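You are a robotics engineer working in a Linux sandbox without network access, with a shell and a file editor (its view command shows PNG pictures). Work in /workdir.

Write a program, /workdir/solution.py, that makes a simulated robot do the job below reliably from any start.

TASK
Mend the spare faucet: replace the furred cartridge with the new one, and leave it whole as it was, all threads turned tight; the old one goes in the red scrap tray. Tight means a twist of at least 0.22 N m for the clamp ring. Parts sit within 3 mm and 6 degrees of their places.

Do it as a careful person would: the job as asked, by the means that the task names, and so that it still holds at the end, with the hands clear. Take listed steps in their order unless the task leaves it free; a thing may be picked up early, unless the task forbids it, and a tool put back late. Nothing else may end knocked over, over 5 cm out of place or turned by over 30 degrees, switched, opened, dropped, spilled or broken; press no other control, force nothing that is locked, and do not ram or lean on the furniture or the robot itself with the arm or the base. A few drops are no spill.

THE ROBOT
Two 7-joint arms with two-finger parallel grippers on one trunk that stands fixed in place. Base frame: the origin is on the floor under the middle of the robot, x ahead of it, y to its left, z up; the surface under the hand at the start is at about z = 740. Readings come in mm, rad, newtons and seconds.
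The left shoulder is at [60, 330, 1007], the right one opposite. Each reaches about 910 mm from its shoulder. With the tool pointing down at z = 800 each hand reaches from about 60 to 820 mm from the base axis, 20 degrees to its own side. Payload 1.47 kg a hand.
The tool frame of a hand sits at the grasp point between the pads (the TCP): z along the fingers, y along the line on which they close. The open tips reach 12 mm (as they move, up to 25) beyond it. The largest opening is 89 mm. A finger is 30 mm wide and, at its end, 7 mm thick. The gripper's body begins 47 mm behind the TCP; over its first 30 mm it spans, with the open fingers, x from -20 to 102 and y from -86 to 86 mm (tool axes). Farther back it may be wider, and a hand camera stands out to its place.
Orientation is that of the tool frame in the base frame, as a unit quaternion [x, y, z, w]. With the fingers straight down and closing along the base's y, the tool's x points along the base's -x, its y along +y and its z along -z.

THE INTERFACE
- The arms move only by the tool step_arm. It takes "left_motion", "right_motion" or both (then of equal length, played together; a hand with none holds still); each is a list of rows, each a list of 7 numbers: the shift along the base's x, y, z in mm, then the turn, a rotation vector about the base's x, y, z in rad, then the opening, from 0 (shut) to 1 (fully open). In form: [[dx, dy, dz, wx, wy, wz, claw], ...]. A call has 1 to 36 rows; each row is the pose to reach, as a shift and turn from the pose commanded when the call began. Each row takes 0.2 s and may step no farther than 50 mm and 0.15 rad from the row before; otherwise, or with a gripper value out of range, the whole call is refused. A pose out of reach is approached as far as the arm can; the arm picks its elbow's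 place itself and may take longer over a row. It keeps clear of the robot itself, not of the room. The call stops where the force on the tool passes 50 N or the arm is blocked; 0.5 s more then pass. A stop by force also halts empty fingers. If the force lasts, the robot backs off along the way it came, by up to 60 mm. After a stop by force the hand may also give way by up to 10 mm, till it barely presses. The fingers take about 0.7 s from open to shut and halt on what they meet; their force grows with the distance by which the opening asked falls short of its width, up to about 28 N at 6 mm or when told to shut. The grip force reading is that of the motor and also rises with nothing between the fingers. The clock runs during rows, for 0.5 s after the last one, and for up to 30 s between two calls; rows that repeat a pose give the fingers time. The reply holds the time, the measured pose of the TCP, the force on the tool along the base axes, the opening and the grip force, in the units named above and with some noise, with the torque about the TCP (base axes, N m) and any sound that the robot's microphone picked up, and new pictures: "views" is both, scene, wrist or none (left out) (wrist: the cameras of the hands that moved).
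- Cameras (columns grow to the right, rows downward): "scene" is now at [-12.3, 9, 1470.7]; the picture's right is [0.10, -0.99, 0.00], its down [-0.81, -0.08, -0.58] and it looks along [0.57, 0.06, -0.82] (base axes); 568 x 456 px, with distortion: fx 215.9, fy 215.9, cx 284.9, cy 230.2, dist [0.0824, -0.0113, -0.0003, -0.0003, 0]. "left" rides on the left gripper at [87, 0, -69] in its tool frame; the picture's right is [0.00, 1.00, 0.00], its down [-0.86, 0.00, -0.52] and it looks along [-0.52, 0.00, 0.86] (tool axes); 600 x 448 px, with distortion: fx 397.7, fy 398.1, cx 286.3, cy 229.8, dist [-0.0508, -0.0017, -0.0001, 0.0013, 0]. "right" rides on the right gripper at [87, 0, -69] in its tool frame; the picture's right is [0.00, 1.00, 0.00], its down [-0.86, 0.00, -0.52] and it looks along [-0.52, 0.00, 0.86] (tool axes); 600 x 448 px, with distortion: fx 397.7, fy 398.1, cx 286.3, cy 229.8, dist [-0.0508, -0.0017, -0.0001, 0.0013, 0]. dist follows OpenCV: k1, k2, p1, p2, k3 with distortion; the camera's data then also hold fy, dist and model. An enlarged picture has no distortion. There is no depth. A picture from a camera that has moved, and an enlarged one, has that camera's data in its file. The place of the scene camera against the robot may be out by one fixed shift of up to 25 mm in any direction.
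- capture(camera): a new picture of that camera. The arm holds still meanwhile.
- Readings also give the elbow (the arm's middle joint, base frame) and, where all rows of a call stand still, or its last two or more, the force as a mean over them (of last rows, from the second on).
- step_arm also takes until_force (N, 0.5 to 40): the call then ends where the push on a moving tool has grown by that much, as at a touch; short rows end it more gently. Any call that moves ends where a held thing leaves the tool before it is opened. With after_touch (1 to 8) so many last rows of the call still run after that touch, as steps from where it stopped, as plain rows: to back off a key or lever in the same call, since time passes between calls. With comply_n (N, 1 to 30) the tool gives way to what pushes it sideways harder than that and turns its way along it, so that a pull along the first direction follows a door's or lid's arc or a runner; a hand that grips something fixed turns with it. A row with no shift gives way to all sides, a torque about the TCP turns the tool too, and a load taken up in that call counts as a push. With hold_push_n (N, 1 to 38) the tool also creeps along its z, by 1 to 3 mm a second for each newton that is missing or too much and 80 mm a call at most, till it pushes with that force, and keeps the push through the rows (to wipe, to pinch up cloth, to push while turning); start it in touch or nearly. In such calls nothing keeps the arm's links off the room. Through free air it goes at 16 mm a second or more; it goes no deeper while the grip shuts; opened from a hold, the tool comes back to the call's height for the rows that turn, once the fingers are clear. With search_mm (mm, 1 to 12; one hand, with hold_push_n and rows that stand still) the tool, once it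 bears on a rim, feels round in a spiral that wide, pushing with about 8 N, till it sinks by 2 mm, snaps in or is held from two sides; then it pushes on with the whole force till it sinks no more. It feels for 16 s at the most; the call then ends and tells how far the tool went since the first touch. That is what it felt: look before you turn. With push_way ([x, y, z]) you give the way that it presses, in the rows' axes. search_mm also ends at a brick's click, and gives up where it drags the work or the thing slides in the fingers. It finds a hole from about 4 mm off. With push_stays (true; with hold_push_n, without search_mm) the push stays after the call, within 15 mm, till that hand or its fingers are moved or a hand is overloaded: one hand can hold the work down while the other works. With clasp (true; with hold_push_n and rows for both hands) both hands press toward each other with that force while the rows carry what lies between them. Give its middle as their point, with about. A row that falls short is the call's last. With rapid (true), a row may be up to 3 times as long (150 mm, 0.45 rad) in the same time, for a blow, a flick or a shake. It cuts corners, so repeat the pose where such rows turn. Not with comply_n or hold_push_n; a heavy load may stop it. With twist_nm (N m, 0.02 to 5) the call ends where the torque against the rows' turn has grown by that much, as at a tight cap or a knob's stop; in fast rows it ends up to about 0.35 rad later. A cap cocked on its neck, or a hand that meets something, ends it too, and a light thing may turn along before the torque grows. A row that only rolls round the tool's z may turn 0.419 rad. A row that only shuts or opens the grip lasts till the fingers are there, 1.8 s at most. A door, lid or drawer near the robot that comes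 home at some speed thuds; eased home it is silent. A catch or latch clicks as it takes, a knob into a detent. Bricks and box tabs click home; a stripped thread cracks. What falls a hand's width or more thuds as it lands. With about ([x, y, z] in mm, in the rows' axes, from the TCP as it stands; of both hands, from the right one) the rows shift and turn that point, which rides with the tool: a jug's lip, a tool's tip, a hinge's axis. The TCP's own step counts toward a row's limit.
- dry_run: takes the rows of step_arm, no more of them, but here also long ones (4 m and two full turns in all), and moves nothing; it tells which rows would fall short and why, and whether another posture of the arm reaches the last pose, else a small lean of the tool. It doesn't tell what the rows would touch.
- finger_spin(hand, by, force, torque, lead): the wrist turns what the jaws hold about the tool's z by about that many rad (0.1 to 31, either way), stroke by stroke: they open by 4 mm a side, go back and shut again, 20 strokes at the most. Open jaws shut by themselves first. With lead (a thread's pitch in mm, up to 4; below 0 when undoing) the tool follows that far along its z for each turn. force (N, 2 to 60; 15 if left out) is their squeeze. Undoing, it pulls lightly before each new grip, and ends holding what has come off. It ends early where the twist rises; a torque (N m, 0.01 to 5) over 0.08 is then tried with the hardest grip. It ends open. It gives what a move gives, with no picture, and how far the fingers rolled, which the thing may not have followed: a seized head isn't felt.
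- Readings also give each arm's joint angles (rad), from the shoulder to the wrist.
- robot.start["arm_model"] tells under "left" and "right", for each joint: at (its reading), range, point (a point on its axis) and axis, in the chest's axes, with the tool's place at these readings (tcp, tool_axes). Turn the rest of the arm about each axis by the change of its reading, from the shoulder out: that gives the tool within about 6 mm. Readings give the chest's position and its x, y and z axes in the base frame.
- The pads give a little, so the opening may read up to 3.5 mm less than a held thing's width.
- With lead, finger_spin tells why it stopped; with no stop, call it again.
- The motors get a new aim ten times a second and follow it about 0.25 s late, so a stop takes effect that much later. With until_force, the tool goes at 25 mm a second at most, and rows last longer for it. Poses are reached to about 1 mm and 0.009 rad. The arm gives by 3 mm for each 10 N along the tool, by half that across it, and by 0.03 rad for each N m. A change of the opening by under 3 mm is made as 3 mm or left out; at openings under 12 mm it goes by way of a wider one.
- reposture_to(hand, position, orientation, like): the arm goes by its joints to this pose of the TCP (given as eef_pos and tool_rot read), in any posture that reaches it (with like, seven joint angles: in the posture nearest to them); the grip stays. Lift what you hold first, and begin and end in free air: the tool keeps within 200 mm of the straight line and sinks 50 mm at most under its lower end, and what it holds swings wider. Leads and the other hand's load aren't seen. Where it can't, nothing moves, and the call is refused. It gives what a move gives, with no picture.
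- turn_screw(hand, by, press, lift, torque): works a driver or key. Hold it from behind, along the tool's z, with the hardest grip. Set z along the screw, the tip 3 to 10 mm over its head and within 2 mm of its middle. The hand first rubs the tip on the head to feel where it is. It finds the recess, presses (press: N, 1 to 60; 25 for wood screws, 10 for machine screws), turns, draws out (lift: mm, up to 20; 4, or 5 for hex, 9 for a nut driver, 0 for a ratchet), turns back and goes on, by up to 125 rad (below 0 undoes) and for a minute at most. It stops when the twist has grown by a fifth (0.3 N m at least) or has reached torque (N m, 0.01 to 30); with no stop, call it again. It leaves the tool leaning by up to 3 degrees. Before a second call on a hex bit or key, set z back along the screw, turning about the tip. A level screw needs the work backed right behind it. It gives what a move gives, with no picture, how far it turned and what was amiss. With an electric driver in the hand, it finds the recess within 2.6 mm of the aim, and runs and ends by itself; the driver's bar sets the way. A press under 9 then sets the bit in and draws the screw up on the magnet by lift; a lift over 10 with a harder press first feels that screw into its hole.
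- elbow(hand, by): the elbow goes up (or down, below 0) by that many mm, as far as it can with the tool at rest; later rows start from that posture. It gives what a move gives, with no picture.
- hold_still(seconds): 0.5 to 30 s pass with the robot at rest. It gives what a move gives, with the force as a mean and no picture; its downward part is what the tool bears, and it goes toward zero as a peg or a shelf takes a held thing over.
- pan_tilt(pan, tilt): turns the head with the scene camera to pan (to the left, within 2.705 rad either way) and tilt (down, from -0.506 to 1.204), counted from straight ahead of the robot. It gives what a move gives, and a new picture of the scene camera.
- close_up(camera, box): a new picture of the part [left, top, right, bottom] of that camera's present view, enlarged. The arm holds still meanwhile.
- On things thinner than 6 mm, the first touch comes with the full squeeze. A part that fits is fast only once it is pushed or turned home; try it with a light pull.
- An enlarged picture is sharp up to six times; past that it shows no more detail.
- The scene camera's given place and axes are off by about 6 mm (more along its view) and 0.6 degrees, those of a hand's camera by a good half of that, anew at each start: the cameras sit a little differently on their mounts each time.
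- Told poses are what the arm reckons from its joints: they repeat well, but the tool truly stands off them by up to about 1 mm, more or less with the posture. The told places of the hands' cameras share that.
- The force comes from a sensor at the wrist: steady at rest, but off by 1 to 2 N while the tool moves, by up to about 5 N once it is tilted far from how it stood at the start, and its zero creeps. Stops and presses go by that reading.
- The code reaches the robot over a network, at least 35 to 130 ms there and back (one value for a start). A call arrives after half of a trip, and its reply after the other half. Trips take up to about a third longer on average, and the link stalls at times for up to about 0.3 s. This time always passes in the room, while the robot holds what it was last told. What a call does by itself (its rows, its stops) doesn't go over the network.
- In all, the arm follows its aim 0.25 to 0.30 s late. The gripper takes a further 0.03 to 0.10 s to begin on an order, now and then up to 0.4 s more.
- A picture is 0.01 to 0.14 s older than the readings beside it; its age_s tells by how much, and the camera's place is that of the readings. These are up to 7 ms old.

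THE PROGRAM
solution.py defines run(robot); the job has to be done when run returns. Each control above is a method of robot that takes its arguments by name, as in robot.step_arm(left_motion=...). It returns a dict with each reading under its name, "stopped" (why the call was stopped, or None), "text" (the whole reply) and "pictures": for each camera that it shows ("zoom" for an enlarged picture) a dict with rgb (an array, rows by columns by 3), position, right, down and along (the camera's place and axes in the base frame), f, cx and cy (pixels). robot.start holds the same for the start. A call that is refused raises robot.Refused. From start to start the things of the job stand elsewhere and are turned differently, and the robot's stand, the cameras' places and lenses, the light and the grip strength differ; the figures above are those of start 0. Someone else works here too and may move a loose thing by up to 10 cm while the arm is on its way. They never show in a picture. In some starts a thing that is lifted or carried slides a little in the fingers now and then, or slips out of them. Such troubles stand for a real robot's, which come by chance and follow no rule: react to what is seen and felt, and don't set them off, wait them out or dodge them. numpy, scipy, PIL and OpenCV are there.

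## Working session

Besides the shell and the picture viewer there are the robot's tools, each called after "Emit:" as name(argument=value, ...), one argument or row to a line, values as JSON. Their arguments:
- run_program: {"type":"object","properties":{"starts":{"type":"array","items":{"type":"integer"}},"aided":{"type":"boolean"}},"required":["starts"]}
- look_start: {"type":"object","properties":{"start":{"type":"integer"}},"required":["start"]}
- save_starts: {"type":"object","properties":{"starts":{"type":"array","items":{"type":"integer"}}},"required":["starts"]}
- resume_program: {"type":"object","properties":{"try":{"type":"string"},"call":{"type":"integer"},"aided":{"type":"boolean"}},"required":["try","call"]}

Start 0 reads:
time: 0.0
left_eef_pos: [430.3, 169.2, 1047.3]
left_tool_rot: [0.001, 1.0, 0.0, 0.0]
left_ft_force: [0.0, 0.0, 0.0]
left_torque: [0.0, 0.0, 0.0]
left_gripper_width: 88.9
left_grip_force: 0.0
left_joint angles: [1.436, -0.422, -0.852, 2.065, -0.319, 1.377, -2.449]
left_elbow: [86.9, 422.9, 1288.0]
right_eef_pos: [356.0, -163.1, 1109.0]
right_tool_rot: [0.0, 1.0, 0.0, 0.0]
right_ft_force: [0.0, 0.0, 0.0]
right_torque: [0.0, 0.0, 0.0]
right_gripper_width: 88.9
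right_grip_force: 0.0
right_joint angles: [1.082, -0.511, -0.41, 2.065, -0.197, 1.552, -2.419]
right_elbow: [31.0, -429.1, 1285.9]
chest position: [-0.1, 0.0, 1007.0]
chest axes: [[1.0, 0.0, 0.0], [0.0, 1.0, 0.0], [0.0, 0.0, 1.0]]
head pan, tilt: [0.101, 0.956]
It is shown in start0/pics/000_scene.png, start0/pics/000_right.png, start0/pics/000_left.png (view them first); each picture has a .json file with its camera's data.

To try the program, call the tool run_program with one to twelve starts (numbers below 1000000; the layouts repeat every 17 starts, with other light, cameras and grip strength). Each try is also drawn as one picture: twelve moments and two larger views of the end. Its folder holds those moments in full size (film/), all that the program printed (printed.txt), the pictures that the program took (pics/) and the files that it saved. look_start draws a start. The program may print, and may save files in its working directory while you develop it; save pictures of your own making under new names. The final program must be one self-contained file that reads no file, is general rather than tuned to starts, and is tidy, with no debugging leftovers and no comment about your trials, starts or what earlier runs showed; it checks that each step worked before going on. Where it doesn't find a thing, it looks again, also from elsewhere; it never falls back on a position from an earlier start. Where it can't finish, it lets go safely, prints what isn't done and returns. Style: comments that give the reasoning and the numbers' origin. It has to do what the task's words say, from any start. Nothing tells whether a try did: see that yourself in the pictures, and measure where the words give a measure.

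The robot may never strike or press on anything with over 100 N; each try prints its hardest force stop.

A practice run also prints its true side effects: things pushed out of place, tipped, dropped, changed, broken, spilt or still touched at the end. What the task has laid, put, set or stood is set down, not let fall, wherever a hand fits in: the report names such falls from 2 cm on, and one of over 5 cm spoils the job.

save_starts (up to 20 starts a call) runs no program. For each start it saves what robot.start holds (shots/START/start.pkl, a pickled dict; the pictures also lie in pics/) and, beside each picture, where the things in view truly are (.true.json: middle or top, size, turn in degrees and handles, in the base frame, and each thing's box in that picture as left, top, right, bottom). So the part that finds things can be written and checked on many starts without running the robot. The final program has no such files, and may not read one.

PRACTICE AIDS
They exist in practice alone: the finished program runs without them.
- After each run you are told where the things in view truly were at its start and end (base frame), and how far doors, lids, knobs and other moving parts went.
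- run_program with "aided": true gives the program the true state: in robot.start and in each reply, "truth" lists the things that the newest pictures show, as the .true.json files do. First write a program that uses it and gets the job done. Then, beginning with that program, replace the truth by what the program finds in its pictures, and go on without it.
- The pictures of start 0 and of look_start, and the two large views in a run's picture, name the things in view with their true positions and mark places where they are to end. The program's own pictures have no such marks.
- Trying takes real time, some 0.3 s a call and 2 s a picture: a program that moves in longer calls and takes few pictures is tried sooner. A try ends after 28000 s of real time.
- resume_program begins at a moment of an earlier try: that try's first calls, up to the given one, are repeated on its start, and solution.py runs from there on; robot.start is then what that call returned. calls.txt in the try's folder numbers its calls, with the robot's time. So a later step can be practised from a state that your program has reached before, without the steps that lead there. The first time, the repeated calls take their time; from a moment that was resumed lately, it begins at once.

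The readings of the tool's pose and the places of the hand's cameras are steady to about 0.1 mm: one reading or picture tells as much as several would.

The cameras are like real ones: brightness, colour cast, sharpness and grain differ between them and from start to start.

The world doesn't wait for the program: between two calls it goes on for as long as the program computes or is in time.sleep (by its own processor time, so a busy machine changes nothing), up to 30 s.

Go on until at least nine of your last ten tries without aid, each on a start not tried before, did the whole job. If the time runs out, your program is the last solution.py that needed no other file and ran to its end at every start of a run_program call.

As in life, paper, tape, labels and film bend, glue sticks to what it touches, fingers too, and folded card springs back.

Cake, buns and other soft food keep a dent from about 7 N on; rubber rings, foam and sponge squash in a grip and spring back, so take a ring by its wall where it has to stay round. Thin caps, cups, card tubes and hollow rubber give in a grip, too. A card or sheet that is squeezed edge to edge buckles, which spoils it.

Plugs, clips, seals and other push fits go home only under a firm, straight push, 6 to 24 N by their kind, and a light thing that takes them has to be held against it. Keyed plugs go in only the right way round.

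```bash
cd /workdir; ls -laR . | head -50; cat start0/pics/*.json; nproc; python3 -c "import cv2, scipy, numpy; print(cv2.__version__, scipy.__version__, numpy.__version__)"
```

```text
.:
total 16
drwxr-xr-x  4 agent agent 4096 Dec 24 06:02 .
drwxr-xr-x 22 root  root  4096 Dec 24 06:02 ..
drwxr-xr-x  2 agent agent 4096 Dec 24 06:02 pics
drwxr-xr-x  3 agent agent 4096 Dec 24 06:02 start0

./pics:
total 8
drwxr-xr-x 2 agent agent 4096 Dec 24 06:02 .
drwxr-xr-x 4 agent agent 4096 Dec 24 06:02 ..

./start0:
total 12
drwxr-xr-x 3 agent agent 4096 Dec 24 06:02 .
drwxr-xr-x 4 agent agent 4096 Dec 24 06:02 ..
drwxr-xr-x 2 agent agent 4096 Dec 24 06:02 pics

./start0/pics:
total 1036
drwxr-xr-x 2 agent agent   4096 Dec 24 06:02 .
drwxr-xr-x 3 agent agent   4096 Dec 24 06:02 ..
-rw-r--r-- 1 agent agent    273 Jan  1  1970 000_left.json
-rw-r--r-- 1 agent agent 285329 Jan  1  1970 000_left.png
-rw-r--r-- 1 agent agent    271 Jan  1  1970 000_right.json
-rw-r--r-- 1 agent agent 377817 Jan  1  1970 000_right.png
-rw-r--r-- 1 agent agent    274 Jan  1  1970 000_scene.json
-rw-r--r-- 1 agent agent 371354 Jan  1  1970 000_scene.png
{"position": [343.4, 169.1, 1116.4], "right": [0.0005, 1.0, 0.0011], "down": [0.8559, -0.0009, 0.5172], "along": [0.5172, 0.0007, -0.8559], "f": 397.7, "cx": 286.3, "cy": 229.8, "fy": 398.1, "dist": [-0.0508, -0.0017, -0.0001, 0.0013, 0], "model": "radial", "age_s": 0.093}{"position": [268.9, -163.0, 1178.9], "right": [-0.001, 1.0, 0.0008], "down": [0.8553, 0.0004, 0.518], "along": [0.518, 0.0012, -0.8553], "f": 397.7, "cx": 286.3, "cy": 229.8, "fy": 398.1, "dist": [-0.0508, -0.0017, -0.0001, 0.0013, 0], "model": "radial", "age_s": 0.106}{"position": [-12.3, 9.0, 1470.7], "right": [0.1004, -0.9949, 0.0], "down": [-0.8128, -0.0821, -0.5768], "along": [0.5739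, 0.0579, -0.8169], "f": 215.9, "cx": 284.9, "cy": 230.2, "fy": 215.9, "dist": [0.0824, -0.0113, -0.0003, -0.0003, 0], "model": "radial", "age_s": 0.082}2
4.12.0 1.16.1 2.3.5
```

View /workdir/start0/pics/000_scene.png

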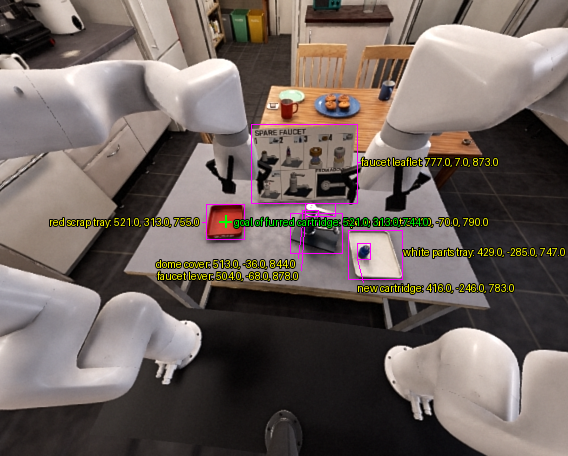

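View /workdir/start0/pics/000_right.png

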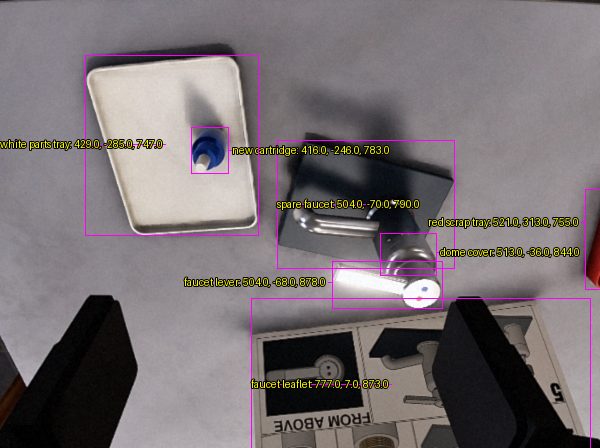

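View /workdir/start0/pics/000_left.png

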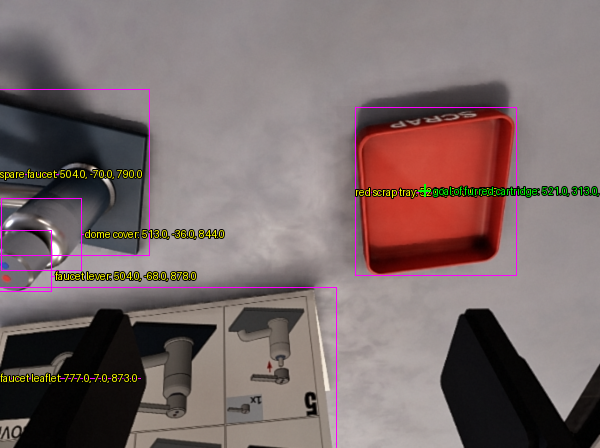

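```bash
cd /workdir; cat > solution.py <<'EOF'
import numpy as np
def run(robot):
    s = robot.start
    for k,v in s.items():
        if k not in ('pictures',): print(k, v)
    r = robot.close_up(camera='scene', box=[245,115,365,210])
    print(r['text'])
    print({k:v for k,v in r['pictures']['zoom'].items() if k!='rgb'}, r['pictures']['zoom']['rgb'].shape)
    robot.close_up(camera='scene', box=[250,120,310,168])
    robot.close_up(camera='scene', box=[300,120,360,168])
    robot.close_up(camera='scene', box=[250,160,310,208])
    robot.close_up(camera='scene', box=[300,160,360,208])
    robot.close_up(camera='scene', box=[285,195,360,255])
    robot.close_up(camera='right', box=[270,130,470,320])
    robot.close_up(camera='right', box=[160,110,260,185])
    print(dir(robot))
EOF
```

```text
(no output)
```

Emit:
run_program(
  starts=[0],
  aided=true,
)

```text
start 0: the program ran to its end; ended at 1 s after 8 calls; force stops 0; side effects: none; picture: runs/001_start0/film.png
truly, at the start (base frame, mm): spare faucet middle [504.0, -70.0, 790.0], turned -104.0 degrees; new cartridge middle [416.0, -246.0, 783.0], turned -85.0 degrees; dome cover middle [513.0, -36.0, 844.0], turned -104.0 degrees; faucet lever middle [504.0, -68.0, 878.0], turned -104.0 degrees; scrap tray top [521.0, 313.0, 744.0], turned -81.0 degrees; red scrap tray middle [521.0, 313.0, 755.0], turned -81.0 degrees; white parts tray middle [429.0, -285.0, 747.0], turned -85.0 degrees; faucet leaflet middle [777.0, 7.0, 873.0], turned -81.0 degrees
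truly, at the end (base frame, mm): spare faucet middle [504.0, -70.0, 790.0], turned -104.0 degrees; new cartridge middle [416.0, -246.0, 783.0], turned -85.0 degrees; dome cover middle [513.0, -36.0, 844.0], turned -104.0 degrees; faucet lever middle [504.0, -68.0, 878.0], turned -104.0 degrees; scrap tray top [521.0, 313.0, 744.0], turned -81.0 degrees; red scrap tray middle [521.0, 313.0, 755.0], turned -81.0 degrees; white parts tray middle [429.0, -285.0, 747.0], turned -85.0 degrees; faucet leaflet middle [777.0, 7.0, 873.0], turned -81.0 degrees
00.0, 14.0], 'yaw': -85.0, 'tilt': 0, 'foot_top_z': [740.0, 754.0]}, {'name': 'faucet leaflet', 'centre': [777.0, 7.0, 873.0], 'size': [420.0, 193.0, 265.0], 'yaw': -81.0, 'tilt': 0, 'foot_top_z': [740.0, 1005.0]}]
arm_model {'left': {'at': [1.43571, -0.42289, -0.85155, 2.06403, -0.31974, 1.37637, -2.44835], 'range': [[-3.05433, 3.05433], [-2.02458, 2.05949], [-3.05433, 3.05433], [-0.05236, 3.15905], [-3.05433, 3.05433], [-1.65806, 3.10669], [-3.05433, 3.05433]], 'point': [[60.0, 330.0, 0.0], [60.0, 330.0, 0.0], [43.8, 449.1, 267.2], [87.2, 423.2, 281.4], [372.0, 217.9, 287.3], [372.0, 217.9, 287.3], [430.3, 169.2, 190.2]], 'axis': [[0.0, 0.0, -1.0], [0.9909, 0.1347, 0.0], [0.0553, -0.4066, -0.9119], [0.5605, 0.7685, -0.3087], [-0.754, 0.6277, 0.1936], [0.6397, 0.7686, -0.0004], [0.0005, 0.0, 1.0]], 'slides': [False, False, False, False, False, False, False], 'tcp': [430.3, 169.2, 40.4], 'tool_axes': [[-1.0, 0.001, 0.0005], [0.001, 1.0, 0.0], [-0.0005, 0.0, -1.0]]}, 'right': {'at': [1.08193, -0.51156, -0.41068, 2.0649, -0.19722, 1.55195, -2.41938], 'range': [[-3.05433, 3.05433], [-2.02458, 2.05949], [-3.05433, 3.05433], [-0.05236, 3.15905], [-3.05433, 3.05433], [-1.65806, 3.10669], [-3.05433, 3.05433]], 'point': [[60.0, -330.0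, 0.0], [60.0, -330.0, 0.0], [-7.4, -456.6, 255.5], [30.8, -429.4, 279.0], [298.7, -213.4, 348.8], [298.7, -213.4, 348.8], [355.8, -163.1, 251.8]], 'axis': [[0.0, 0.0, 1.0], [-0.8829, 0.4696, 0.0], [-0.2299, -0.4322, 0.872], [-0.646, 0.7379, 0.1954], [0.7499, 0.6613, -0.0183], [-0.6614, 0.75, -0.0005], [0.0007, 0.0, -1.0]], 'slides': [False, False, False, False, False, False, False], 'tcp': [355.9, -163.1, 102.0], 'tool_axes': [[-1.0, -0.0006, -0.0007], [-0.0006, 1.0, 0.0], [0.0007, 0.0, -1.0]]}}
4.77 times; it has an f, cx and cy of its own
{'position': array([ -12.3,    9. , 1470.7]), 'right': array([ 0.1004, -0.9949,  0.    ]), 'down': array([-0.8128, -0.0821, -0.5768]), 'along': array([ 0.5739,  0.0579, -0.8169]), 'f': 1030.6, 'cx': 189.7, 'cy': 543.1, 'age_s': 0.105} (453, 568, 3)
['Refused', '__class__', '__delattr__', '__dict__', '__dir__', '__doc__', '__eq__', '__firstlineno__', '__format__', '__ge__', '__getattr__', '__getattribute__', '__getstate__', '__gt__', '__hash__', '__init__', '__init_subclass__', '__le__', '__lt__', '__module__', '__ne__', '__new__', '__reduce__', '__reduce_ex__', '__repr__', '__setattr__', '__sizeof__', '__static_attributes__', '__str__', '__subclasshook__', '__weakref__', '_answer', '_n', 'start']
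```

Emit:
save_starts(
  starts=[0,1,2,3,4,5,6,7,8,9,10,11,12,13,14,15,16],
)

```text
shots/0: start.pkl, pics/000_scene.true.json, pics/000_right.true.json, pics/000_left.true.json
shots/1: start.pkl, pics/000_scene.true.json, pics/000_right.true.json, pics/000_left.true.json
shots/2: start.pkl, pics/000_scene.true.json, pics/000_right.true.json, pics/000_left.true.json
shots/3: start.pkl, pics/000_scene.true.json, pics/000_right.true.json, pics/000_left.true.json
shots/4: start.pkl, pics/000_scene.true.json, pics/000_right.true.json, pics/000_left.true.json
shots/5: start.pkl, pics/000_scene.true.json, pics/000_right.true.json, pics/000_left.true.json
shots/6: start.pkl, pics/000_scene.true.json, pics/000_right.true.json, pics/000_left.true.json
shots/7: start.pkl, pics/000_scene.true.json, pics/000_right.true.json, pics/000_left.true.json
shots/8: start.pkl, pics/000_scene.true.json, pics/000_right.true.json, pics/000_left.true.json
shots/9: start.pkl, pics/000_scene.true.json, pics/000_right.true.json, pics/000_left.true.json
shots/10: start.pkl, pics/000_scene.true.json, pics/000_right.true.json, pics/000_left.true.json
shots/11: start.pkl, pics/000_scene.true.json, pics/000_right.true.json, pics/000_left.true.json
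shots/12: start.pkl, pics/000_scene.true.json, pics/000_right.true.json, pics/000_left.true.json
shots/13: start.pkl, pics/000_scene.true.json, pics/000_right.true.json, pics/000_left.true.json
shots/14: start.pkl, pics/000_scene.true.json, pics/000_right.true.json, pics/000_left.true.json
shots/15: start.pkl, pics/000_scene.true.json, pics/000_right.true.json, pics/000_left.true.json
shots/16: start.pkl, pics/000_scene.true.json, pics/000_right.true.json, pics/000_left.true.json
```

```bash
cd /workdir; ls -R runs/001_start0; cat runs/001_start0/printed.txt | cut -c1-3000; cat runs/001_start0/calls.txt; cat shots/0/pics/000_scene.true.json
```

```text
runs/001_start0:
calls.txt
film
film.png
pics
printed.txt
solution.py

runs/001_start0/film:
00_0s.png
01_0s.png
02_0s.png
03_0s.png
04_0s.png
05_0s.png
06_1s.png
07_1s.png
08_1s.png
09_1s.png
10_1s.png
11_1s.png

runs/001_start0/pics:
000_left.json
000_left.png
000_right.json
000_right.png
000_scene.json
000_scene.png
001_zoom.json
001_zoom.png
002_zoom.json
002_zoom.png
003_zoom.json
003_zoom.png
004_zoom.json
004_zoom.png
005_zoom.json
005_zoom.png
006_zoom.json
006_zoom.png
007_zoom.json
007_zoom.png
008_zoom.json
008_zoom.png
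stopped None
text time: 0.0
left_eef_pos: [430.3, 169.2, 1047.3]
left_tool_rot: [0.001, 1.0, 0.0, 0.0]
left_ft_force: [0.0, 0.0, 0.0]
left_torque: [0.0, 0.0, 0.0]
left_gripper_width: 88.9
left_grip_force: 0.0
left_joint angles: [1.436, -0.422, -0.852, 2.065, -0.319, 1.377, -2.449]
left_elbow: [86.9, 422.9, 1288.0]
right_eef_pos: [356.0, -163.1, 1109.0]
right_tool_rot: [0.0, 1.0, 0.0, 0.0]
right_ft_force: [0.0, 0.0, 0.0]
right_torque: [0.0, 0.0, 0.0]
right_gripper_width: 88.9
right_grip_force: 0.0
right_joint angles: [1.082, -0.511, -0.41, 2.065, -0.197, 1.552, -2.419]
right_elbow: [31.0, -429.1, 1285.9]
chest position: [-0.1, 0.0, 1007.0]
chest axes: [[1.0, 0.0, 0.0], [0.0, 1.0, 0.0], [0.0, 0.0, 1.0]]
head pan, tilt: [0.101, 0.956]
time 0.0
left_eef_pos [430.3, 169.2, 1047.3]
left_tool_rot [0.001, 1.0, 0.0, 0.0]
left_ft_force [0.0, 0.0, 0.0]
left_torque [0.0, 0.0, 0.0]
left_gripper_width 88.9
left_grip_force 0.0
left_joint angles [1.436, -0.422, -0.852, 2.065, -0.319, 1.377, -2.449]
left_elbow [86.9, 422.9, 1288.0]
right_eef_pos [356.0, -163.1, 1109.0]
right_tool_rot [0.0, 1.0, 0.0, 0.0]
right_ft_force [0.0, 0.0, 0.0]
right_torque [0.0, 0.0, 0.0]
right_gripper_width 88.9
right_grip_force 0.0
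right_joint angles [1.082, -0.511, -0.41, 2.065, -0.197, 1.552, -2.419]
right_elbow [31.0, -429.1, 1285.9]
chest position [-0.1, 0.0, 1007.0]
chest axes [[1.0, 0.0, 0.0], [0.0, 1.0, 0.0], [0.0, 0.0, 1.0]]
head pan, tilt [0.101, 0.956]
truth [{'name': 'spare faucet', 'centre': [504.0, -70.0, 790.0], 'size': [180.0, 140.0, 100.0], 'yaw': -104.0, 'tilt': 0, 'foot_top_z': [740.0, 840.0]}, {'name': 'new cartridge', 'centre': [416.0, -246.0, 783.0], 'size': [35.0, 35.0, 78.0], 'yaw': -85.0, 'tilt': 0, 'foot_top_z': [744.0, 822.0]}, {'name': 'dome cover', 'centre': [513.0, -36.0, 844.0], 'size': [54.0, 54.0, 31.0], 'yaw': -104.0, 'tilt': 0, 'foot_top_z': [828.0, 859.0]}, {'name': 'faucet lever', 'centre': [504.0, -68.0, 878.0], 'size': [104.0, 38.0, 28.0], 'yaw': -104.0, 'tilt': 0, 'foot_top_z': [864.0, 892.0]}, {'name': 'scrap tray', 'top': [521.0, 313.0, 744.0], 'size': [134.0, 154.0], 'yaw': -81.0}, {'name': 'red scrap tray', 'centre': [521.0, 313.0, 755.0], 'size': [140.0, 160.0, 30.0], 'yaw': -81.0, 'tilt': 0, 'foot_top_z': [740.0, 770.0]}, {'name': 'white parts tray', 'centre': [429.0, -285.0, 747.0], 'size': [160.0, 200.0, 14.0], 'yaw': -85.0, 'tilt': 0, 'foot_top_z': [740.0, 754.0]}, {'name': 'faucet leaflet', 'centre': [777.0, 7.0, 873.0], 'size': [420.0, 193.0, 265.0], 'yaw': -81.0, 'tilt': 0, 'foot_top_z': [740.0, 1005.0]}]
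arm_model {'left': {'at': [1.43571, -0.42289, -0.85155, 2.06403, -0.31974, 1.37637, -2.44835], 'range': [[-3.05433, 3.05433], [-2.02458, 2.05949], [-3.05433, 3.05433], [-0.05236, 3.15905], [-3.05433, 3.05433], [-1.65806, 3.10669], [-3.05433, 3.05433]], 'point': [[60.0, 330.0, 0.0], [60.0, 330.0, 0.0], [43.8, 449.1, 267.2], [87.2, 423.2, 281.4], [372.0, 217.9, 287.3], [372.0, 217.9, 287.3], [430.3, 169.2, 190.2]], 'axis': [[0.0, 0.0, -1.0], [0.9909, 0.1347, 0.0], [0.0553, -0.4066, -0.9119], [0.5605, 0.7685, -0.3087], [-0.754, 0.6277, 0.1936], [0.6397, 0.7686, -0.0004], [0.0005, 0.0, 1.0]], 'slides': [False, False, False, False, False, False, False], 'tcp': [430.3, 169.2, 40.4], 'tool_axes': [[-1.0, 0.001, 0.0005], [0.001, 1.0, 0.0], [-0.0005, 0.0, -1.0]]}, 'right': {'at': [1.08193, -0.51156, -0.41068, 2.0649, -0.19722, 1.55195, -2.41938], 'range': [[-3.05433, 3.05433], [-2.02458, 2.05949], [-3.05433, 3.05433], [-0.05236, 3.15905], [-3.05433, 3.05433], [-1.65806, 3.10669], [-3.05433, 3.05433]], 'point': [[60.0, -330.0, 0.0], [60.0, -330.0, 0.0], [-7.4, -456.6, 255.5], [30.8, -429.4, 279.0], [298.7, -213.4, 348.8], [298.7, -213.4, 348.8], [355.8, -163.1, 251.8]], 'axis': [[0.0, 0.0, 1.0], [-0.8829, 0.4696, 0.0], [-0.2299, -0.4322, 0.872], [-0.646, 0.7379, 0.1954], [0.7499, 0.6613, -0.0183], [-0.6614, 0.75, -0.0005], [0.0007, 0.0, -1.0]], 'slides': [False, False, False, False, False, False, False], 'tcp': [355.9, -163.1, 102.0], 'tool_axes': [[-1.0, -0.0006, -0.0007], [-0.0006, 1.0, 0.0], [0.0007, 0.0, -1.0]]}}
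4.77 times; it has an f, cx and cy of its own
{'position': array([ -12.3,    9. , 1470.7]), 'right': array([ 0.1004, -0.9949,  0.    ]), 'down': array([-0.8128, -0.0821, -0.5768]), 'along': array([ 0.5739,  0.0579, -0.8169]), 'f': 1030.6, 'cx': 189.7, 'cy': 543.1, 'age_s': 0.105} (453, 568, 3)
['Refused', '__class__', '__delattr__', '__dict__', '__dir__', '__doc__', '__eq__', '__firstlineno__', '__format__', '__ge__', '__getattr__', '__getattribute__', '__getstate__', '__gt__', '__hash__', '__init__', '__init_subclass__', '__le__', '__lt__', '__module__', '__ne__', '__new__', '__reduce__', '__reduce_ex__', '__repr__', '__setattr__', '__sizeof__', '__static_attributes__', '__str__', '__subclasshook__', '__weakref__', '_answer', '_n', 'start']
1 0.1 s close_up
2 0.2 s close_up
3 0.3 s close_up
4 0.5 s close_up
5 0.6 s close_up
6 0.7 s close_up
7 0.8 s close_up
8 0.9 s close_up
{"time_s": 0.0, "things": [{"name": "spare faucet", "centre": [504.0, -70.0, 790.0], "size": [180.0, 140.0, 100.0], "yaw": -104.0, "tilt": 0, "foot_top_z": [740.0, 840.0], "box": [290, 213, 342, 253]}, {"name": "new cartridge", "centre": [416.0, -246.0, 783.0], "size": [35.0, 35.0, 78.0], "yaw": -85.0, "tilt": 0, "foot_top_z": [744.0, 822.0], "box": [357, 243, 370, 259]}, {"name": "dome cover", "centre": [513.0, -36.0, 844.0], "size": [54.0, 54.0, 31.0], "yaw": -104.0, "tilt": 0, "foot_top_z": [828.0, 859.0], "box": [302, 210, 318, 223]}, {"name": "faucet lever", "centre": [504.0, -68.0, 878.0], "size": [104.0, 38.0, 28.0], "yaw": -104.0, "tilt": 0, "foot_top_z": [864.0, 892.0], "box": [305, 203, 335, 216]}, {"name": "scrap tray", "top": [521.0, 313.0, 744.0], "size": [134.0, 154.0], "yaw": -81.0}, {"name": "red scrap tray", "centre": [521.0, 313.0, 755.0], "size": [140.0, 160.0, 30.0], "yaw": -81.0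, "tilt": 0, "foot_top_z": [740.0, 770.0], "box": [206, 204, 244, 239]}, {"name": "white parts tray", "centre": [429.0, -285.0, 747.0], "size": [160.0, 200.0, 14.0], "yaw": -85.0, "tilt": 0, "foot_top_z": [740.0, 754.0], "box": [348, 230, 402, 279]}, {"name": "faucet leaflet", "centre": [777.0, 7.0, 873.0], "size": [420.0, 193.0, 265.0], "yaw": -81.0, "tilt": 0, "foot_top_z": [740.0, 1005.0], "box": [251, 124, 357, 203]}]}
```

View /workdir/runs/001_start0/pics/001_zoom.png

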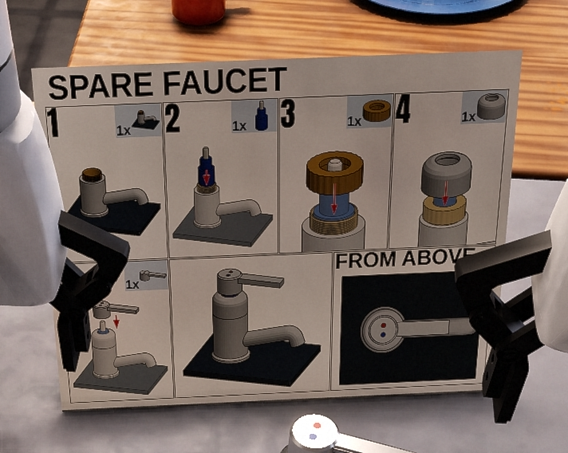

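View /workdir/runs/001_start0/pics/007_zoom.png

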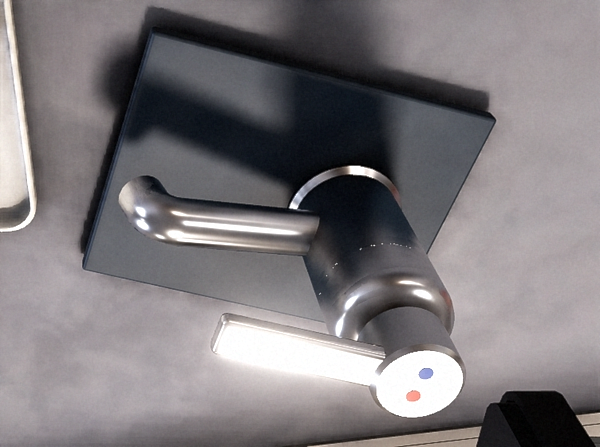

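View /workdir/runs/001_start0/pics/008_zoom.png

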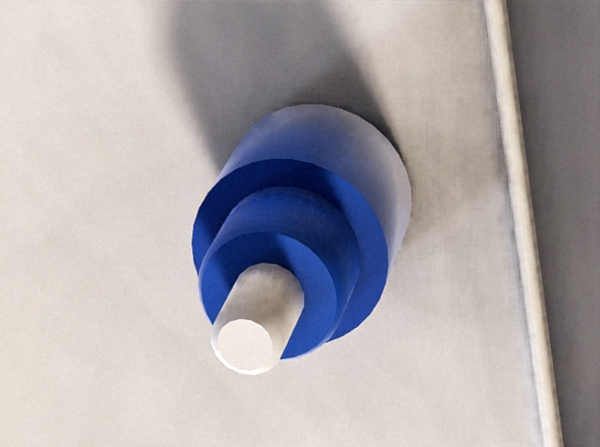

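View /workdir/runs/001_start0/film.png

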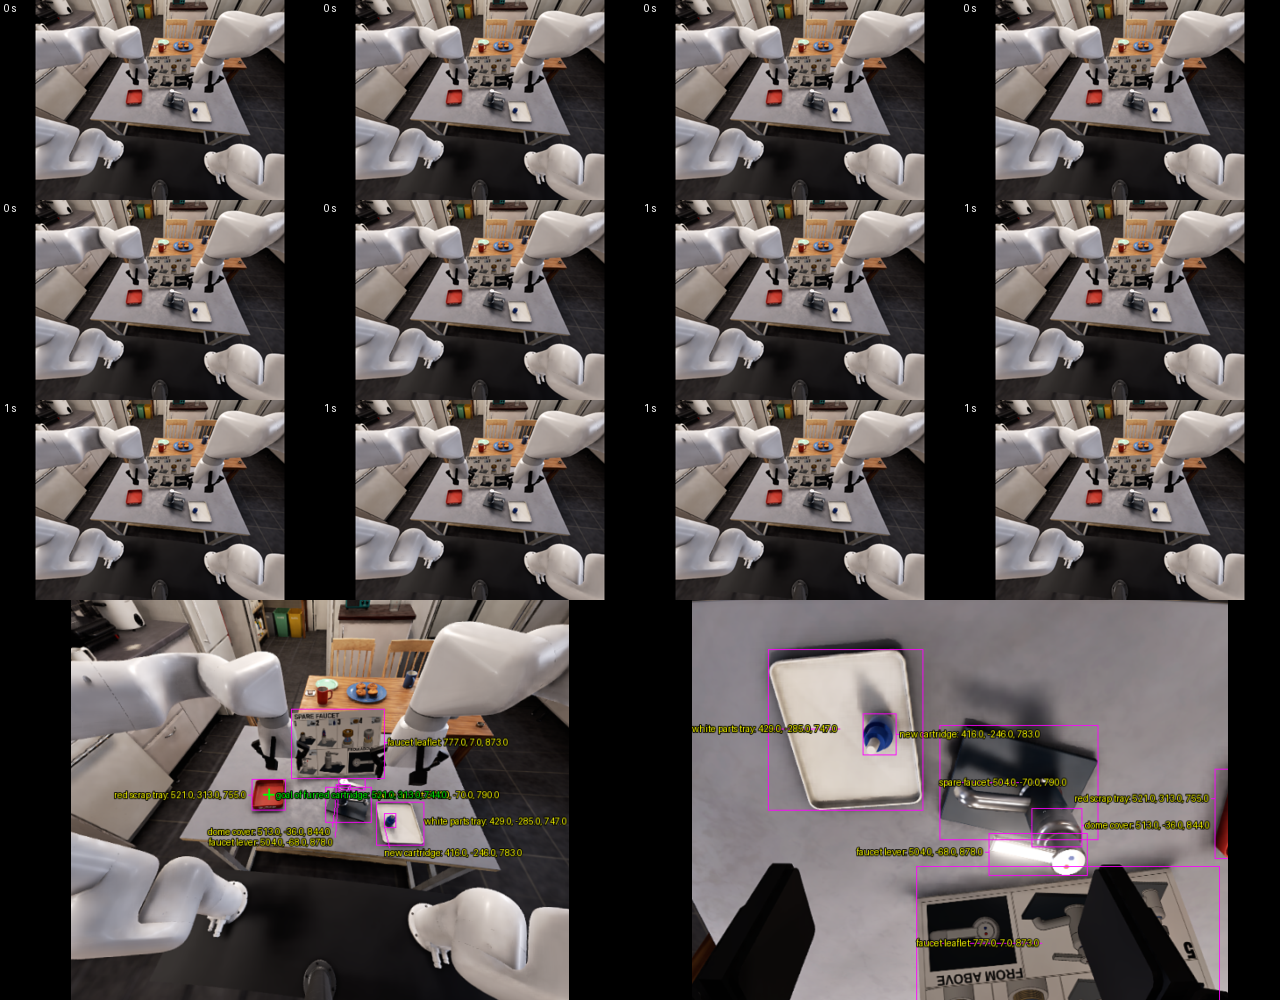

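```bash
cd /workdir; mkdir -p dev; cat > dev/ov.py <<'EOF'
import json, pickle, numpy as np, cv2
ims=[]
for s in range(17):
    d=pickle.load(open(f'shots/{s}/start.pkl','rb'))
    things={}
    for c in ('scene','left','right'):
        for t in json.load(open(f'shots/{s}/pics/000_{c}.true.json'))['things']:
            things[t['name']]=t
    print(s, 'L',d['left_eef_pos'],d['left_tool_rot'],'R',d['right_eef_pos'],d['right_tool_rot'], d['pictures']['scene']['position'], d['chest position'])
    for n,t in things.items():
        print('    ',n,t.get('centre',t.get('top')),t['size'],t['yaw'],t.get('foot_top_z'))
    ims.append(d['pictures']['scene']['rgb'][:,:,::-1])
print(d.keys(), {k:v for k,v in d['pictures']['left'].items() if k!='rgb'})
print([i.shape for i in ims])
for k in range(0,17,6):
    g=[cv2.resize(i,(568,456)) for i in ims[k:k+6]]
    while len(g)<6: g.append(g[0]*0)
    cv2.imwrite(f'dev/ov{k}.png',np.vstack([np.hstack(g[:3]),np.hstack(g[3:])]))
EOF
python3 dev/ov.py
```

```text
0 L [430.3, 169.2, 1047.3] [0.001, 1.0, 0.0, 0.0] R [356.0, -163.1, 1109.0] [0.0, 1.0, 0.0, 0.0] [ -12.3    9.  1470.7] [-0.1, 0.0, 1007.0]
     spare faucet [504.0, -70.0, 790.0] [180.0, 140.0, 100.0] -104.0 [740.0, 840.0]
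     new cartridge [416.0, -246.0, 783.0] [35.0, 35.0, 78.0] -85.0 [744.0, 822.0]
     dome cover [513.0, -36.0, 844.0] [54.0, 54.0, 31.0] -104.0 [828.0, 859.0]
     faucet lever [504.0, -68.0, 878.0] [104.0, 38.0, 28.0] -104.0 [864.0, 892.0]
     scrap tray [521.0, 313.0, 744.0] [134.0, 154.0] -81.0 None
     red scrap tray [521.0, 313.0, 755.0] [140.0, 160.0, 30.0] -81.0 [740.0, 770.0]
     white parts tray [429.0, -285.0, 747.0] [160.0, 200.0, 14.0] -85.0 [740.0, 754.0]
     faucet leaflet [777.0, 7.0, 873.0] [420.0, 193.0, 265.0] -81.0 [740.0, 1005.0]
1 L [357.9, 159.1, 1154.9] [0.0, 1.0, 0.0, 0.0] R [418.4, -197.4, 1075.4] [-0.001, 1.0, 0.0, 0.0] [  -9.5   13.1 1474.4] [0.1, 0.0, 1007.0]
     spare faucet [538.0, -4.0, 790.0] [180.0, 140.0, 100.0] -65.0 [740.0, 840.0]
     new cartridge [538.0, -235.0, 783.0] [35.0, 35.0, 78.0] -128.0 [744.0, 822.0]
     dome cover [523.0, 27.0, 844.0] [54.0, 54.0, 31.0] -65.0 [828.0, 859.0]
     faucet lever [537.0, -3.0, 878.0] [104.0, 38.0, 28.0] -65.0 [864.0, 892.0]
     scrap tray [524.0, 364.0, 744.0] [134.0, 154.0] -83.0 None
     white parts tray [521.0, -273.0, 747.0] [160.0, 200.0, 14.0] -128.0 [740.0, 754.0]
2 L [365.7, 139.8, 1105.4] [0.0, 1.0, 0.0, 0.0] R [354.5, -166.9, 1175.9] [0.0, 1.0, 0.0, 0.001] [  -1.8   -9.3 1483.6] [-0.1, 0.0, 1007.0]
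     spare faucet [630.0, -94.0, 790.0] [180.0, 140.0, 100.0] -91.0 [740.0, 840.0]
     new cartridge [593.0, -342.0, 783.0] [35.0, 35.0, 78.0] -105.0 [744.0, 822.0]
     dome cover [631.0, -59.0, 844.0] [54.0, 54.0, 31.0] -91.0 [828.0, 859.0]
     faucet lever [630.0, -92.0, 878.0] [104.0, 38.0, 28.0] -91.0 [864.0, 892.0]
     scrap tray [681.0, 249.0, 744.0] [134.0, 154.0] -90.0 None
3 L [418.2, 198.0, 1077.1] [-0.001, 1.0, 0.0, 0.0] R [411.5, -211.4, 1073.0] [0.0, 1.0, 0.0, 0.0] [  -5.5    9.7 1478.7] [-0.1, 0.0, 1006.9]
     spare faucet [584.0, -50.0, 790.0] [180.0, 140.0, 100.0] -81.0 [740.0, 840.0]
     new cartridge [574.0, -242.0, 783.0] [35.0, 35.0, 78.0] -76.0 [744.0, 822.0]
     dome cover [578.0, -15.0, 844.0] [54.0, 54.0, 31.0] -81.0 [828.0, 859.0]
     faucet lever [583.0, -48.0, 878.0] [104.0, 38.0, 28.0] -81.0 [864.0, 892.0]
     scrap tray [573.0, 315.0, 744.0] [134.0, 154.0] -83.0 None
     red scrap tray [573.0, 315.0, 755.0] [140.0, 160.0, 30.0] -83.0 [740.0, 770.0]
     white parts tray [593.0, -279.0, 747.0] [160.0, 200.0, 14.0] -76.0 [740.0, 754.0]
4 L [435.1, 156.0, 1070.0] [0.0, 1.0, 0.0, -0.001] R [363.5, -146.0, 1103.8] [0.0, 1.0, 0.0, 0.0] [  -4.5    8.7 1479.8] [0.1, -0.0, 1007.2]
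     spare faucet [609.0, -63.0, 790.0] [180.0, 140.0, 100.0] -83.0 [740.0, 840.0]
     new cartridge [542.0, -270.0, 783.0] [35.0, 35.0, 78.0] -98.0 [744.0, 822.0]
     dome cover [604.0, -28.0, 844.0] [54.0, 54.0, 31.0] -83.0 [828.0, 859.0]
     faucet lever [608.0, -61.0, 878.0] [104.0, 38.0, 28.0] -83.0 [864.0, 892.0]
     scrap tray [583.0, 308.0, 744.0] [134.0, 154.0] -89.0 None
     red scrap tray [583.0, 308.0, 755.0] [140.0, 160.0, 30.0] -89.0 [740.0, 770.0]
     white parts tray [546.0, -311.0, 747.0] [160.0, 200.0, 14.0] -98.0 [740.0, 754.0]
5 L [377.9, 103.1, 1090.4] [0.001, 1.0, 0.0, 0.0] R [351.8, -172.6, 1140.5] [0.001, 1.0, 0.0, 0.0] [  -7.2   -6.3 1476.2] [-0.1, -0.1, 1007.0]
     spare faucet [552.0, -102.0, 790.0] [180.0, 140.0, 100.0] -93.0 [740.0, 840.0]
     new cartridge [493.0, -357.0, 783.0] [35.0, 35.0, 78.0] -78.0 [744.0, 822.0]
     dome cover [554.0, -67.0, 844.0] [54.0, 54.0, 31.0] -93.0 [828.0, 859.0]
     faucet lever [553.0, -100.0, 878.0] [104.0, 38.0, 28.0] -93.0 [864.0, 892.0]
     scrap tray [506.0, 246.0, 744.0] [134.0, 154.0] -89.0 None
     red scrap tray [506.0, 246.0, 755.0] [140.0, 160.0, 30.0] -89.0 [740.0, 770.0]
6 L [377.9, 102.1, 1166.6] [0.0, 1.0, 0.0, 0.0] R [377.5, -267.7, 1121.2] [0.0, 1.0, 0.0, 0.0] [-1.000e+00 -4.000e-01  1.484e+03] [0.0, -0.0, 1007.1]
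     spare faucet [637.0, -112.0, 790.0] [180.0, 140.0, 100.0] -94.0 [740.0, 840.0]
     new cartridge [677.0, -338.0, 783.0] [35.0, 35.0, 78.0] -90.0 [744.0, 822.0]
     dome cover [640.0, -77.0, 844.0] [54.0, 54.0, 31.0] -94.0 [828.0, 859.0]
     faucet lever [637.0, -110.0, 878.0] [104.0, 38.0, 28.0] -94.0 [864.0, 892.0]
     scrap tray [682.0, 249.0, 744.0] [134.0, 154.0] -100.0 None
7 L [352.3, 170.9, 1172.5] [0.0, 1.0, 0.0, 0.0] R [339.6, -194.8, 1152.2] [0.0, 1.0, 0.0, 0.0] [ -11.6   11.  1471.7] [-0.0, 0.1, 1006.9]
     spare faucet [479.0, -39.0, 790.0] [180.0, 140.0, 100.0] -95.0 [740.0, 840.0]
     new cartridge [475.0, -272.0, 783.0] [35.0, 35.0, 78.0] -101.0 [744.0, 822.0]
     dome cover [482.0, -4.0, 844.0] [54.0, 54.0, 31.0] -95.0 [828.0, 859.0]
     faucet lever [479.0, -37.0, 878.0] [104.0, 38.0, 28.0] -95.0 [864.0, 892.0]
     scrap tray [533.0, 299.0, 744.0] [134.0, 154.0] -95.0 None
     white parts tray [477.0, -314.0, 747.0] [160.0, 200.0, 14.0] -101.0 [740.0, 754.0]
8 L [362.6, 147.3, 1150.0] [-0.001, 1.0, 0.0, 0.0] R [423.6, -187.9, 1054.7] [0.002, 1.0, 0.0, 0.001] [  -8.3    9.  1475.1] [0.0, 0.0, 1006.9]
     spare faucet [535.0, 3.0, 790.0] [180.0, 140.0, 100.0] -77.0 [740.0, 840.0]
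     new cartridge [512.0, -253.0, 783.0] [35.0, 35.0, 78.0] -64.0 [744.0, 822.0]
     dome cover [527.0, 37.0, 844.0] [54.0, 54.0, 31.0] -77.0 [828.0, 859.0]
     faucet lever [535.0, 5.0, 878.0] [104.0, 38.0, 28.0] -77.0 [864.0, 892.0]
     scrap tray [535.0, 356.0, 744.0] [134.0, 154.0] -93.0 None
     white parts tray [538.0, -284.0, 747.0] [160.0, 200.0, 14.0] -64.0 [740.0, 754.0]
9 L [365.7, 141.0, 1086.2] [-0.001, 1.0, 0.0, 0.0] R [412.1, -210.0, 1097.7] [0.0, 1.0, 0.0, 0.0] [   8.3    2.8 1499.6] [0.0, -0.1, 1006.9]
     spare faucet [662.0, -97.0, 790.0] [180.0, 140.0, 100.0] -89.0 [740.0, 840.0]
     new cartridge [689.0, -342.0, 783.0] [35.0, 35.0, 78.0] -93.0 [744.0, 822.0]
     dome cover [662.0, -62.0, 844.0] [54.0, 54.0, 31.0] -89.0 [828.0, 859.0]
     faucet lever [662.0, -95.0, 878.0] [104.0, 38.0, 28.0] -89.0 [864.0, 892.0]
     scrap tray [630.0, 257.0, 744.0] [134.0, 154.0] -84.0 None
     red scrap tray [630.0, 257.0, 755.0] [140.0, 160.0, 30.0] -84.0 [740.0, 770.0]
10 L [381.6, 85.5, 1083.2] [0.001, 1.0, 0.001, -0.001] R [342.0, -311.5, 1115.1] [-0.001, 1.0, 0.0, 0.0] [ -10.   -14.2 1473.9] [-0.0, 0.0, 1007.0]
     spare faucet [527.0, -178.0, 790.0] [180.0, 140.0, 100.0] -104.0 [740.0, 840.0]
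     new cartridge [418.0, -369.0, 783.0] [35.0, 35.0, 78.0] -98.0 [744.0, 822.0]
     dome cover [536.0, -144.0, 844.0] [54.0, 54.0, 31.0] -104.0 [828.0, 859.0]
     faucet lever [527.0, -176.0, 878.0] [104.0, 38.0, 28.0] -104.0 [864.0, 892.0]
     scrap tray [532.0, 210.0, 744.0] [134.0, 154.0] -107.0 None
     red scrap tray [532.0, 210.0, 755.0] [140.0, 160.0, 30.0] -107.0 [740.0, 770.0]
     white parts tray [423.0, -410.0, 747.0] [160.0, 200.0, 14.0] -98.0 [740.0, 754.0]
11 L [420.2, 194.1, 1068.7] [-0.001, 1.0, 0.0, 0.0] R [367.4, -135.8, 1107.7] [0.0, 1.0, 0.0, 0.0] [  -2.8   14.5 1483. ] [-0.1, 0.0, 1007.0]
     spare faucet [631.0, -7.0, 790.0] [180.0, 140.0, 100.0] -89.0 [740.0, 840.0]
     new cartridge [595.0, -218.0, 783.0] [35.0, 35.0, 78.0] -103.0 [744.0, 822.0]
     dome cover [631.0, 28.0, 844.0] [54.0, 54.0, 31.0] -89.0 [828.0, 859.0]
     faucet lever [631.0, -5.0, 878.0] [104.0, 38.0, 28.0] -89.0 [864.0, 892.0]
     scrap tray [619.0, 360.0, 744.0] [134.0, 154.0] -81.0 None
     red scrap tray [619.0, 360.0, 755.0] [140.0, 160.0, 30.0] -81.0 [740.0, 770.0]
     white parts tray [595.0, -259.0, 747.0] [160.0, 200.0, 14.0] -103.0 [740.0, 754.0]
12 L [381.8, 89.1, 1175.5] [-0.001, 1.0, 0.0, 0.001] R [388.9, -249.4, 1113.7] [-0.001, 1.0, 0.001, 0.001] [  -4.4   -2.  1479.5] [-0.2, -0.0, 1006.9]
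     spare faucet [616.0, -164.0, 790.0] [180.0, 140.0, 100.0] -91.0 [740.0, 840.0]
     new cartridge [609.0, -381.0, 783.0] [35.0, 35.0, 78.0] -127.0 [744.0, 822.0]
     dome cover [617.0, -129.0, 844.0] [54.0, 54.0, 31.0] -91.0 [828.0, 859.0]
     faucet lever [616.0, -162.0, 878.0] [104.0, 38.0, 28.0] -91.0 [864.0, 892.0]
     scrap tray [571.0, 192.0, 744.0] [134.0, 154.0] -89.0 None
13 L [368.3, 133.1, 1166.4] [0.0, 1.0, 0.0, 0.0] R [333.7, -204.3, 1167.3] [-0.001, 1.0, 0.0, -0.001] [  -2.4    3.1 1482.1] [-0.2, 0.0, 1006.9]
     spare faucet [677.0, -117.0, 790.0] [180.0, 140.0, 100.0] -89.0 [740.0, 840.0]
     new cartridge [567.0, -294.0, 783.0] [35.0, 35.0, 78.0] -87.0 [744.0, 822.0]
     dome cover [677.0, -82.0, 844.0] [54.0, 54.0, 31.0] -89.0 [828.0, 859.0]
     faucet lever [677.0, -115.0, 878.0] [104.0, 38.0, 28.0] -89.0 [864.0, 892.0]
     scrap tray [682.0, 264.0, 744.0] [134.0, 154.0] -90.0 None
14 L [418.5, 197.0, 1085.6] [0.0, 1.0, 0.0, 0.0] R [341.8, -191.7, 1135.4] [0.0, 1.0, 0.0, 0.0] [  -4.1   -4.2 1479.9] [0.1, -0.1, 1007.2]
     spare faucet [605.0, -43.0, 790.0] [180.0, 140.0, 100.0] -89.0 [740.0, 840.0]
     new cartridge [617.0, -303.0, 783.0] [35.0, 35.0, 78.0] -81.0 [744.0, 822.0]
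     dome cover [605.0, -8.0, 844.0] [54.0, 54.0, 31.0] -89.0 [828.0, 859.0]
     faucet lever [605.0, -41.0, 878.0] [104.0, 38.0, 28.0] -89.0 [864.0, 892.0]
     scrap tray [572.0, 290.0, 744.0] [134.0, 154.0] -88.0 None
     red scrap tray [572.0, 290.0, 755.0] [140.0, 160.0, 30.0] -88.0 [740.0, 770.0]
15 L [382.9, 81.5, 1116.7] [0.0, 1.0, 0.0, 0.0] R [395.0, -240.7, 1104.5] [-0.001, 1.0, 0.0, 0.0] [ -11.2    4.3 1471.5] [0.2, 0.1, 1006.9]
     spare faucet [506.0, -87.0, 790.0] [180.0, 140.0, 100.0] -89.0 [740.0, 840.0]
     new cartridge [514.0, -325.0, 783.0] [35.0, 35.0, 78.0] -72.0 [744.0, 822.0]
     dome cover [505.0, -52.0, 844.0] [54.0, 54.0, 31.0] -89.0 [828.0, 859.0]
     faucet lever [506.0, -85.0, 878.0] [104.0, 38.0, 28.0] -89.0 [864.0, 892.0]
     scrap tray [453.0, 263.0, 744.0] [134.0, 154.0] -82.0 None
     white parts tray [536.0, -360.0, 747.0] [160.0, 200.0, 14.0] -72.0 [740.0, 754.0]
     red scrap tray [453.0, 263.0, 755.0] [140.0, 160.0, 30.0] -82.0 [740.0, 770.0]
16 L [378.8, 99.3, 1136.4] [-0.001, 1.0, 0.001, -0.002] R [397.5, -236.5, 1067.7] [-0.001, 1.0, -0.001, 0.0] [-1.340e+01 -1.100e+00  1.469e+03] [0.1, 0.2, 1007.0]
     spare faucet [453.0, -99.0, 790.0] [180.0, 140.0, 100.0] -104.0 [740.0, 840.0]
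     new cartridge [395.0, -355.0, 783.0] [35.0, 35.0, 78.0] -84.0 [744.0, 822.0]
     dome cover [461.0, -65.0, 844.0] [54.0, 54.0, 31.0] -104.0 [828.0, 859.0]
     faucet lever [453.0, -97.0, 878.0] [104.0, 38.0, 28.0] -104.0 [864.0, 892.0]
     scrap tray [489.0, 258.0, 744.0] [134.0, 154.0] -106.0 None
     white parts tray [409.0, -394.0, 747.0] [160.0, 200.0, 14.0] -84.0 [740.0, 754.0]
     red scrap tray [489.0, 258.0, 755.0] [140.0, 160.0, 30.0] -106.0 [740.0, 770.0]
dict_keys(['stopped', 'text', 'time', 'left_eef_pos', 'left_tool_rot', 'left_ft_force', 'left_torque', 'left_gripper_width', 'left_grip_force', 'left_joint angles', 'left_elbow', 'right_eef_pos', 'right_tool_rot', 'right_ft_force', 'right_torque', 'right_gripper_width', 'right_grip_force', 'right_joint angles', 'right_elbow', 'chest position', 'chest axes', 'head pan, tilt', 'pictures', 'arm_model']) {'position': array([ 292.2,   99.2, 1204.9]), 'right': array([-5.e-04,  1.e+00,  0.e+00]), 'down': array([8.564e-01, 3.000e-04, 5.162e-01]), 'along': array([ 5.162e-01,  3.000e-04, -8.564e-01]), 'f': 397.7, 'cx': 286.3, 'cy': 229.8, 'fy': 398.1, 'dist': array([-0.0508, -0.0017, -0.0001,  0.0013,  0.    ]), 'model': 'radial', 'age_s': 0.035}
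[(456, 568, 3), (456, 568, 3), (456, 568, 3), (456, 568, 3), (456, 568, 3), (456, 568, 3), (456, 568, 3), (456, 568, 3), (456, 568, 3), (456, 568, 3), (456, 568, 3), (456, 568, 3), (456, 568, 3), (456, 568, 3), (456, 568, 3), (456, 568, 3), (456, 568, 3)]
```

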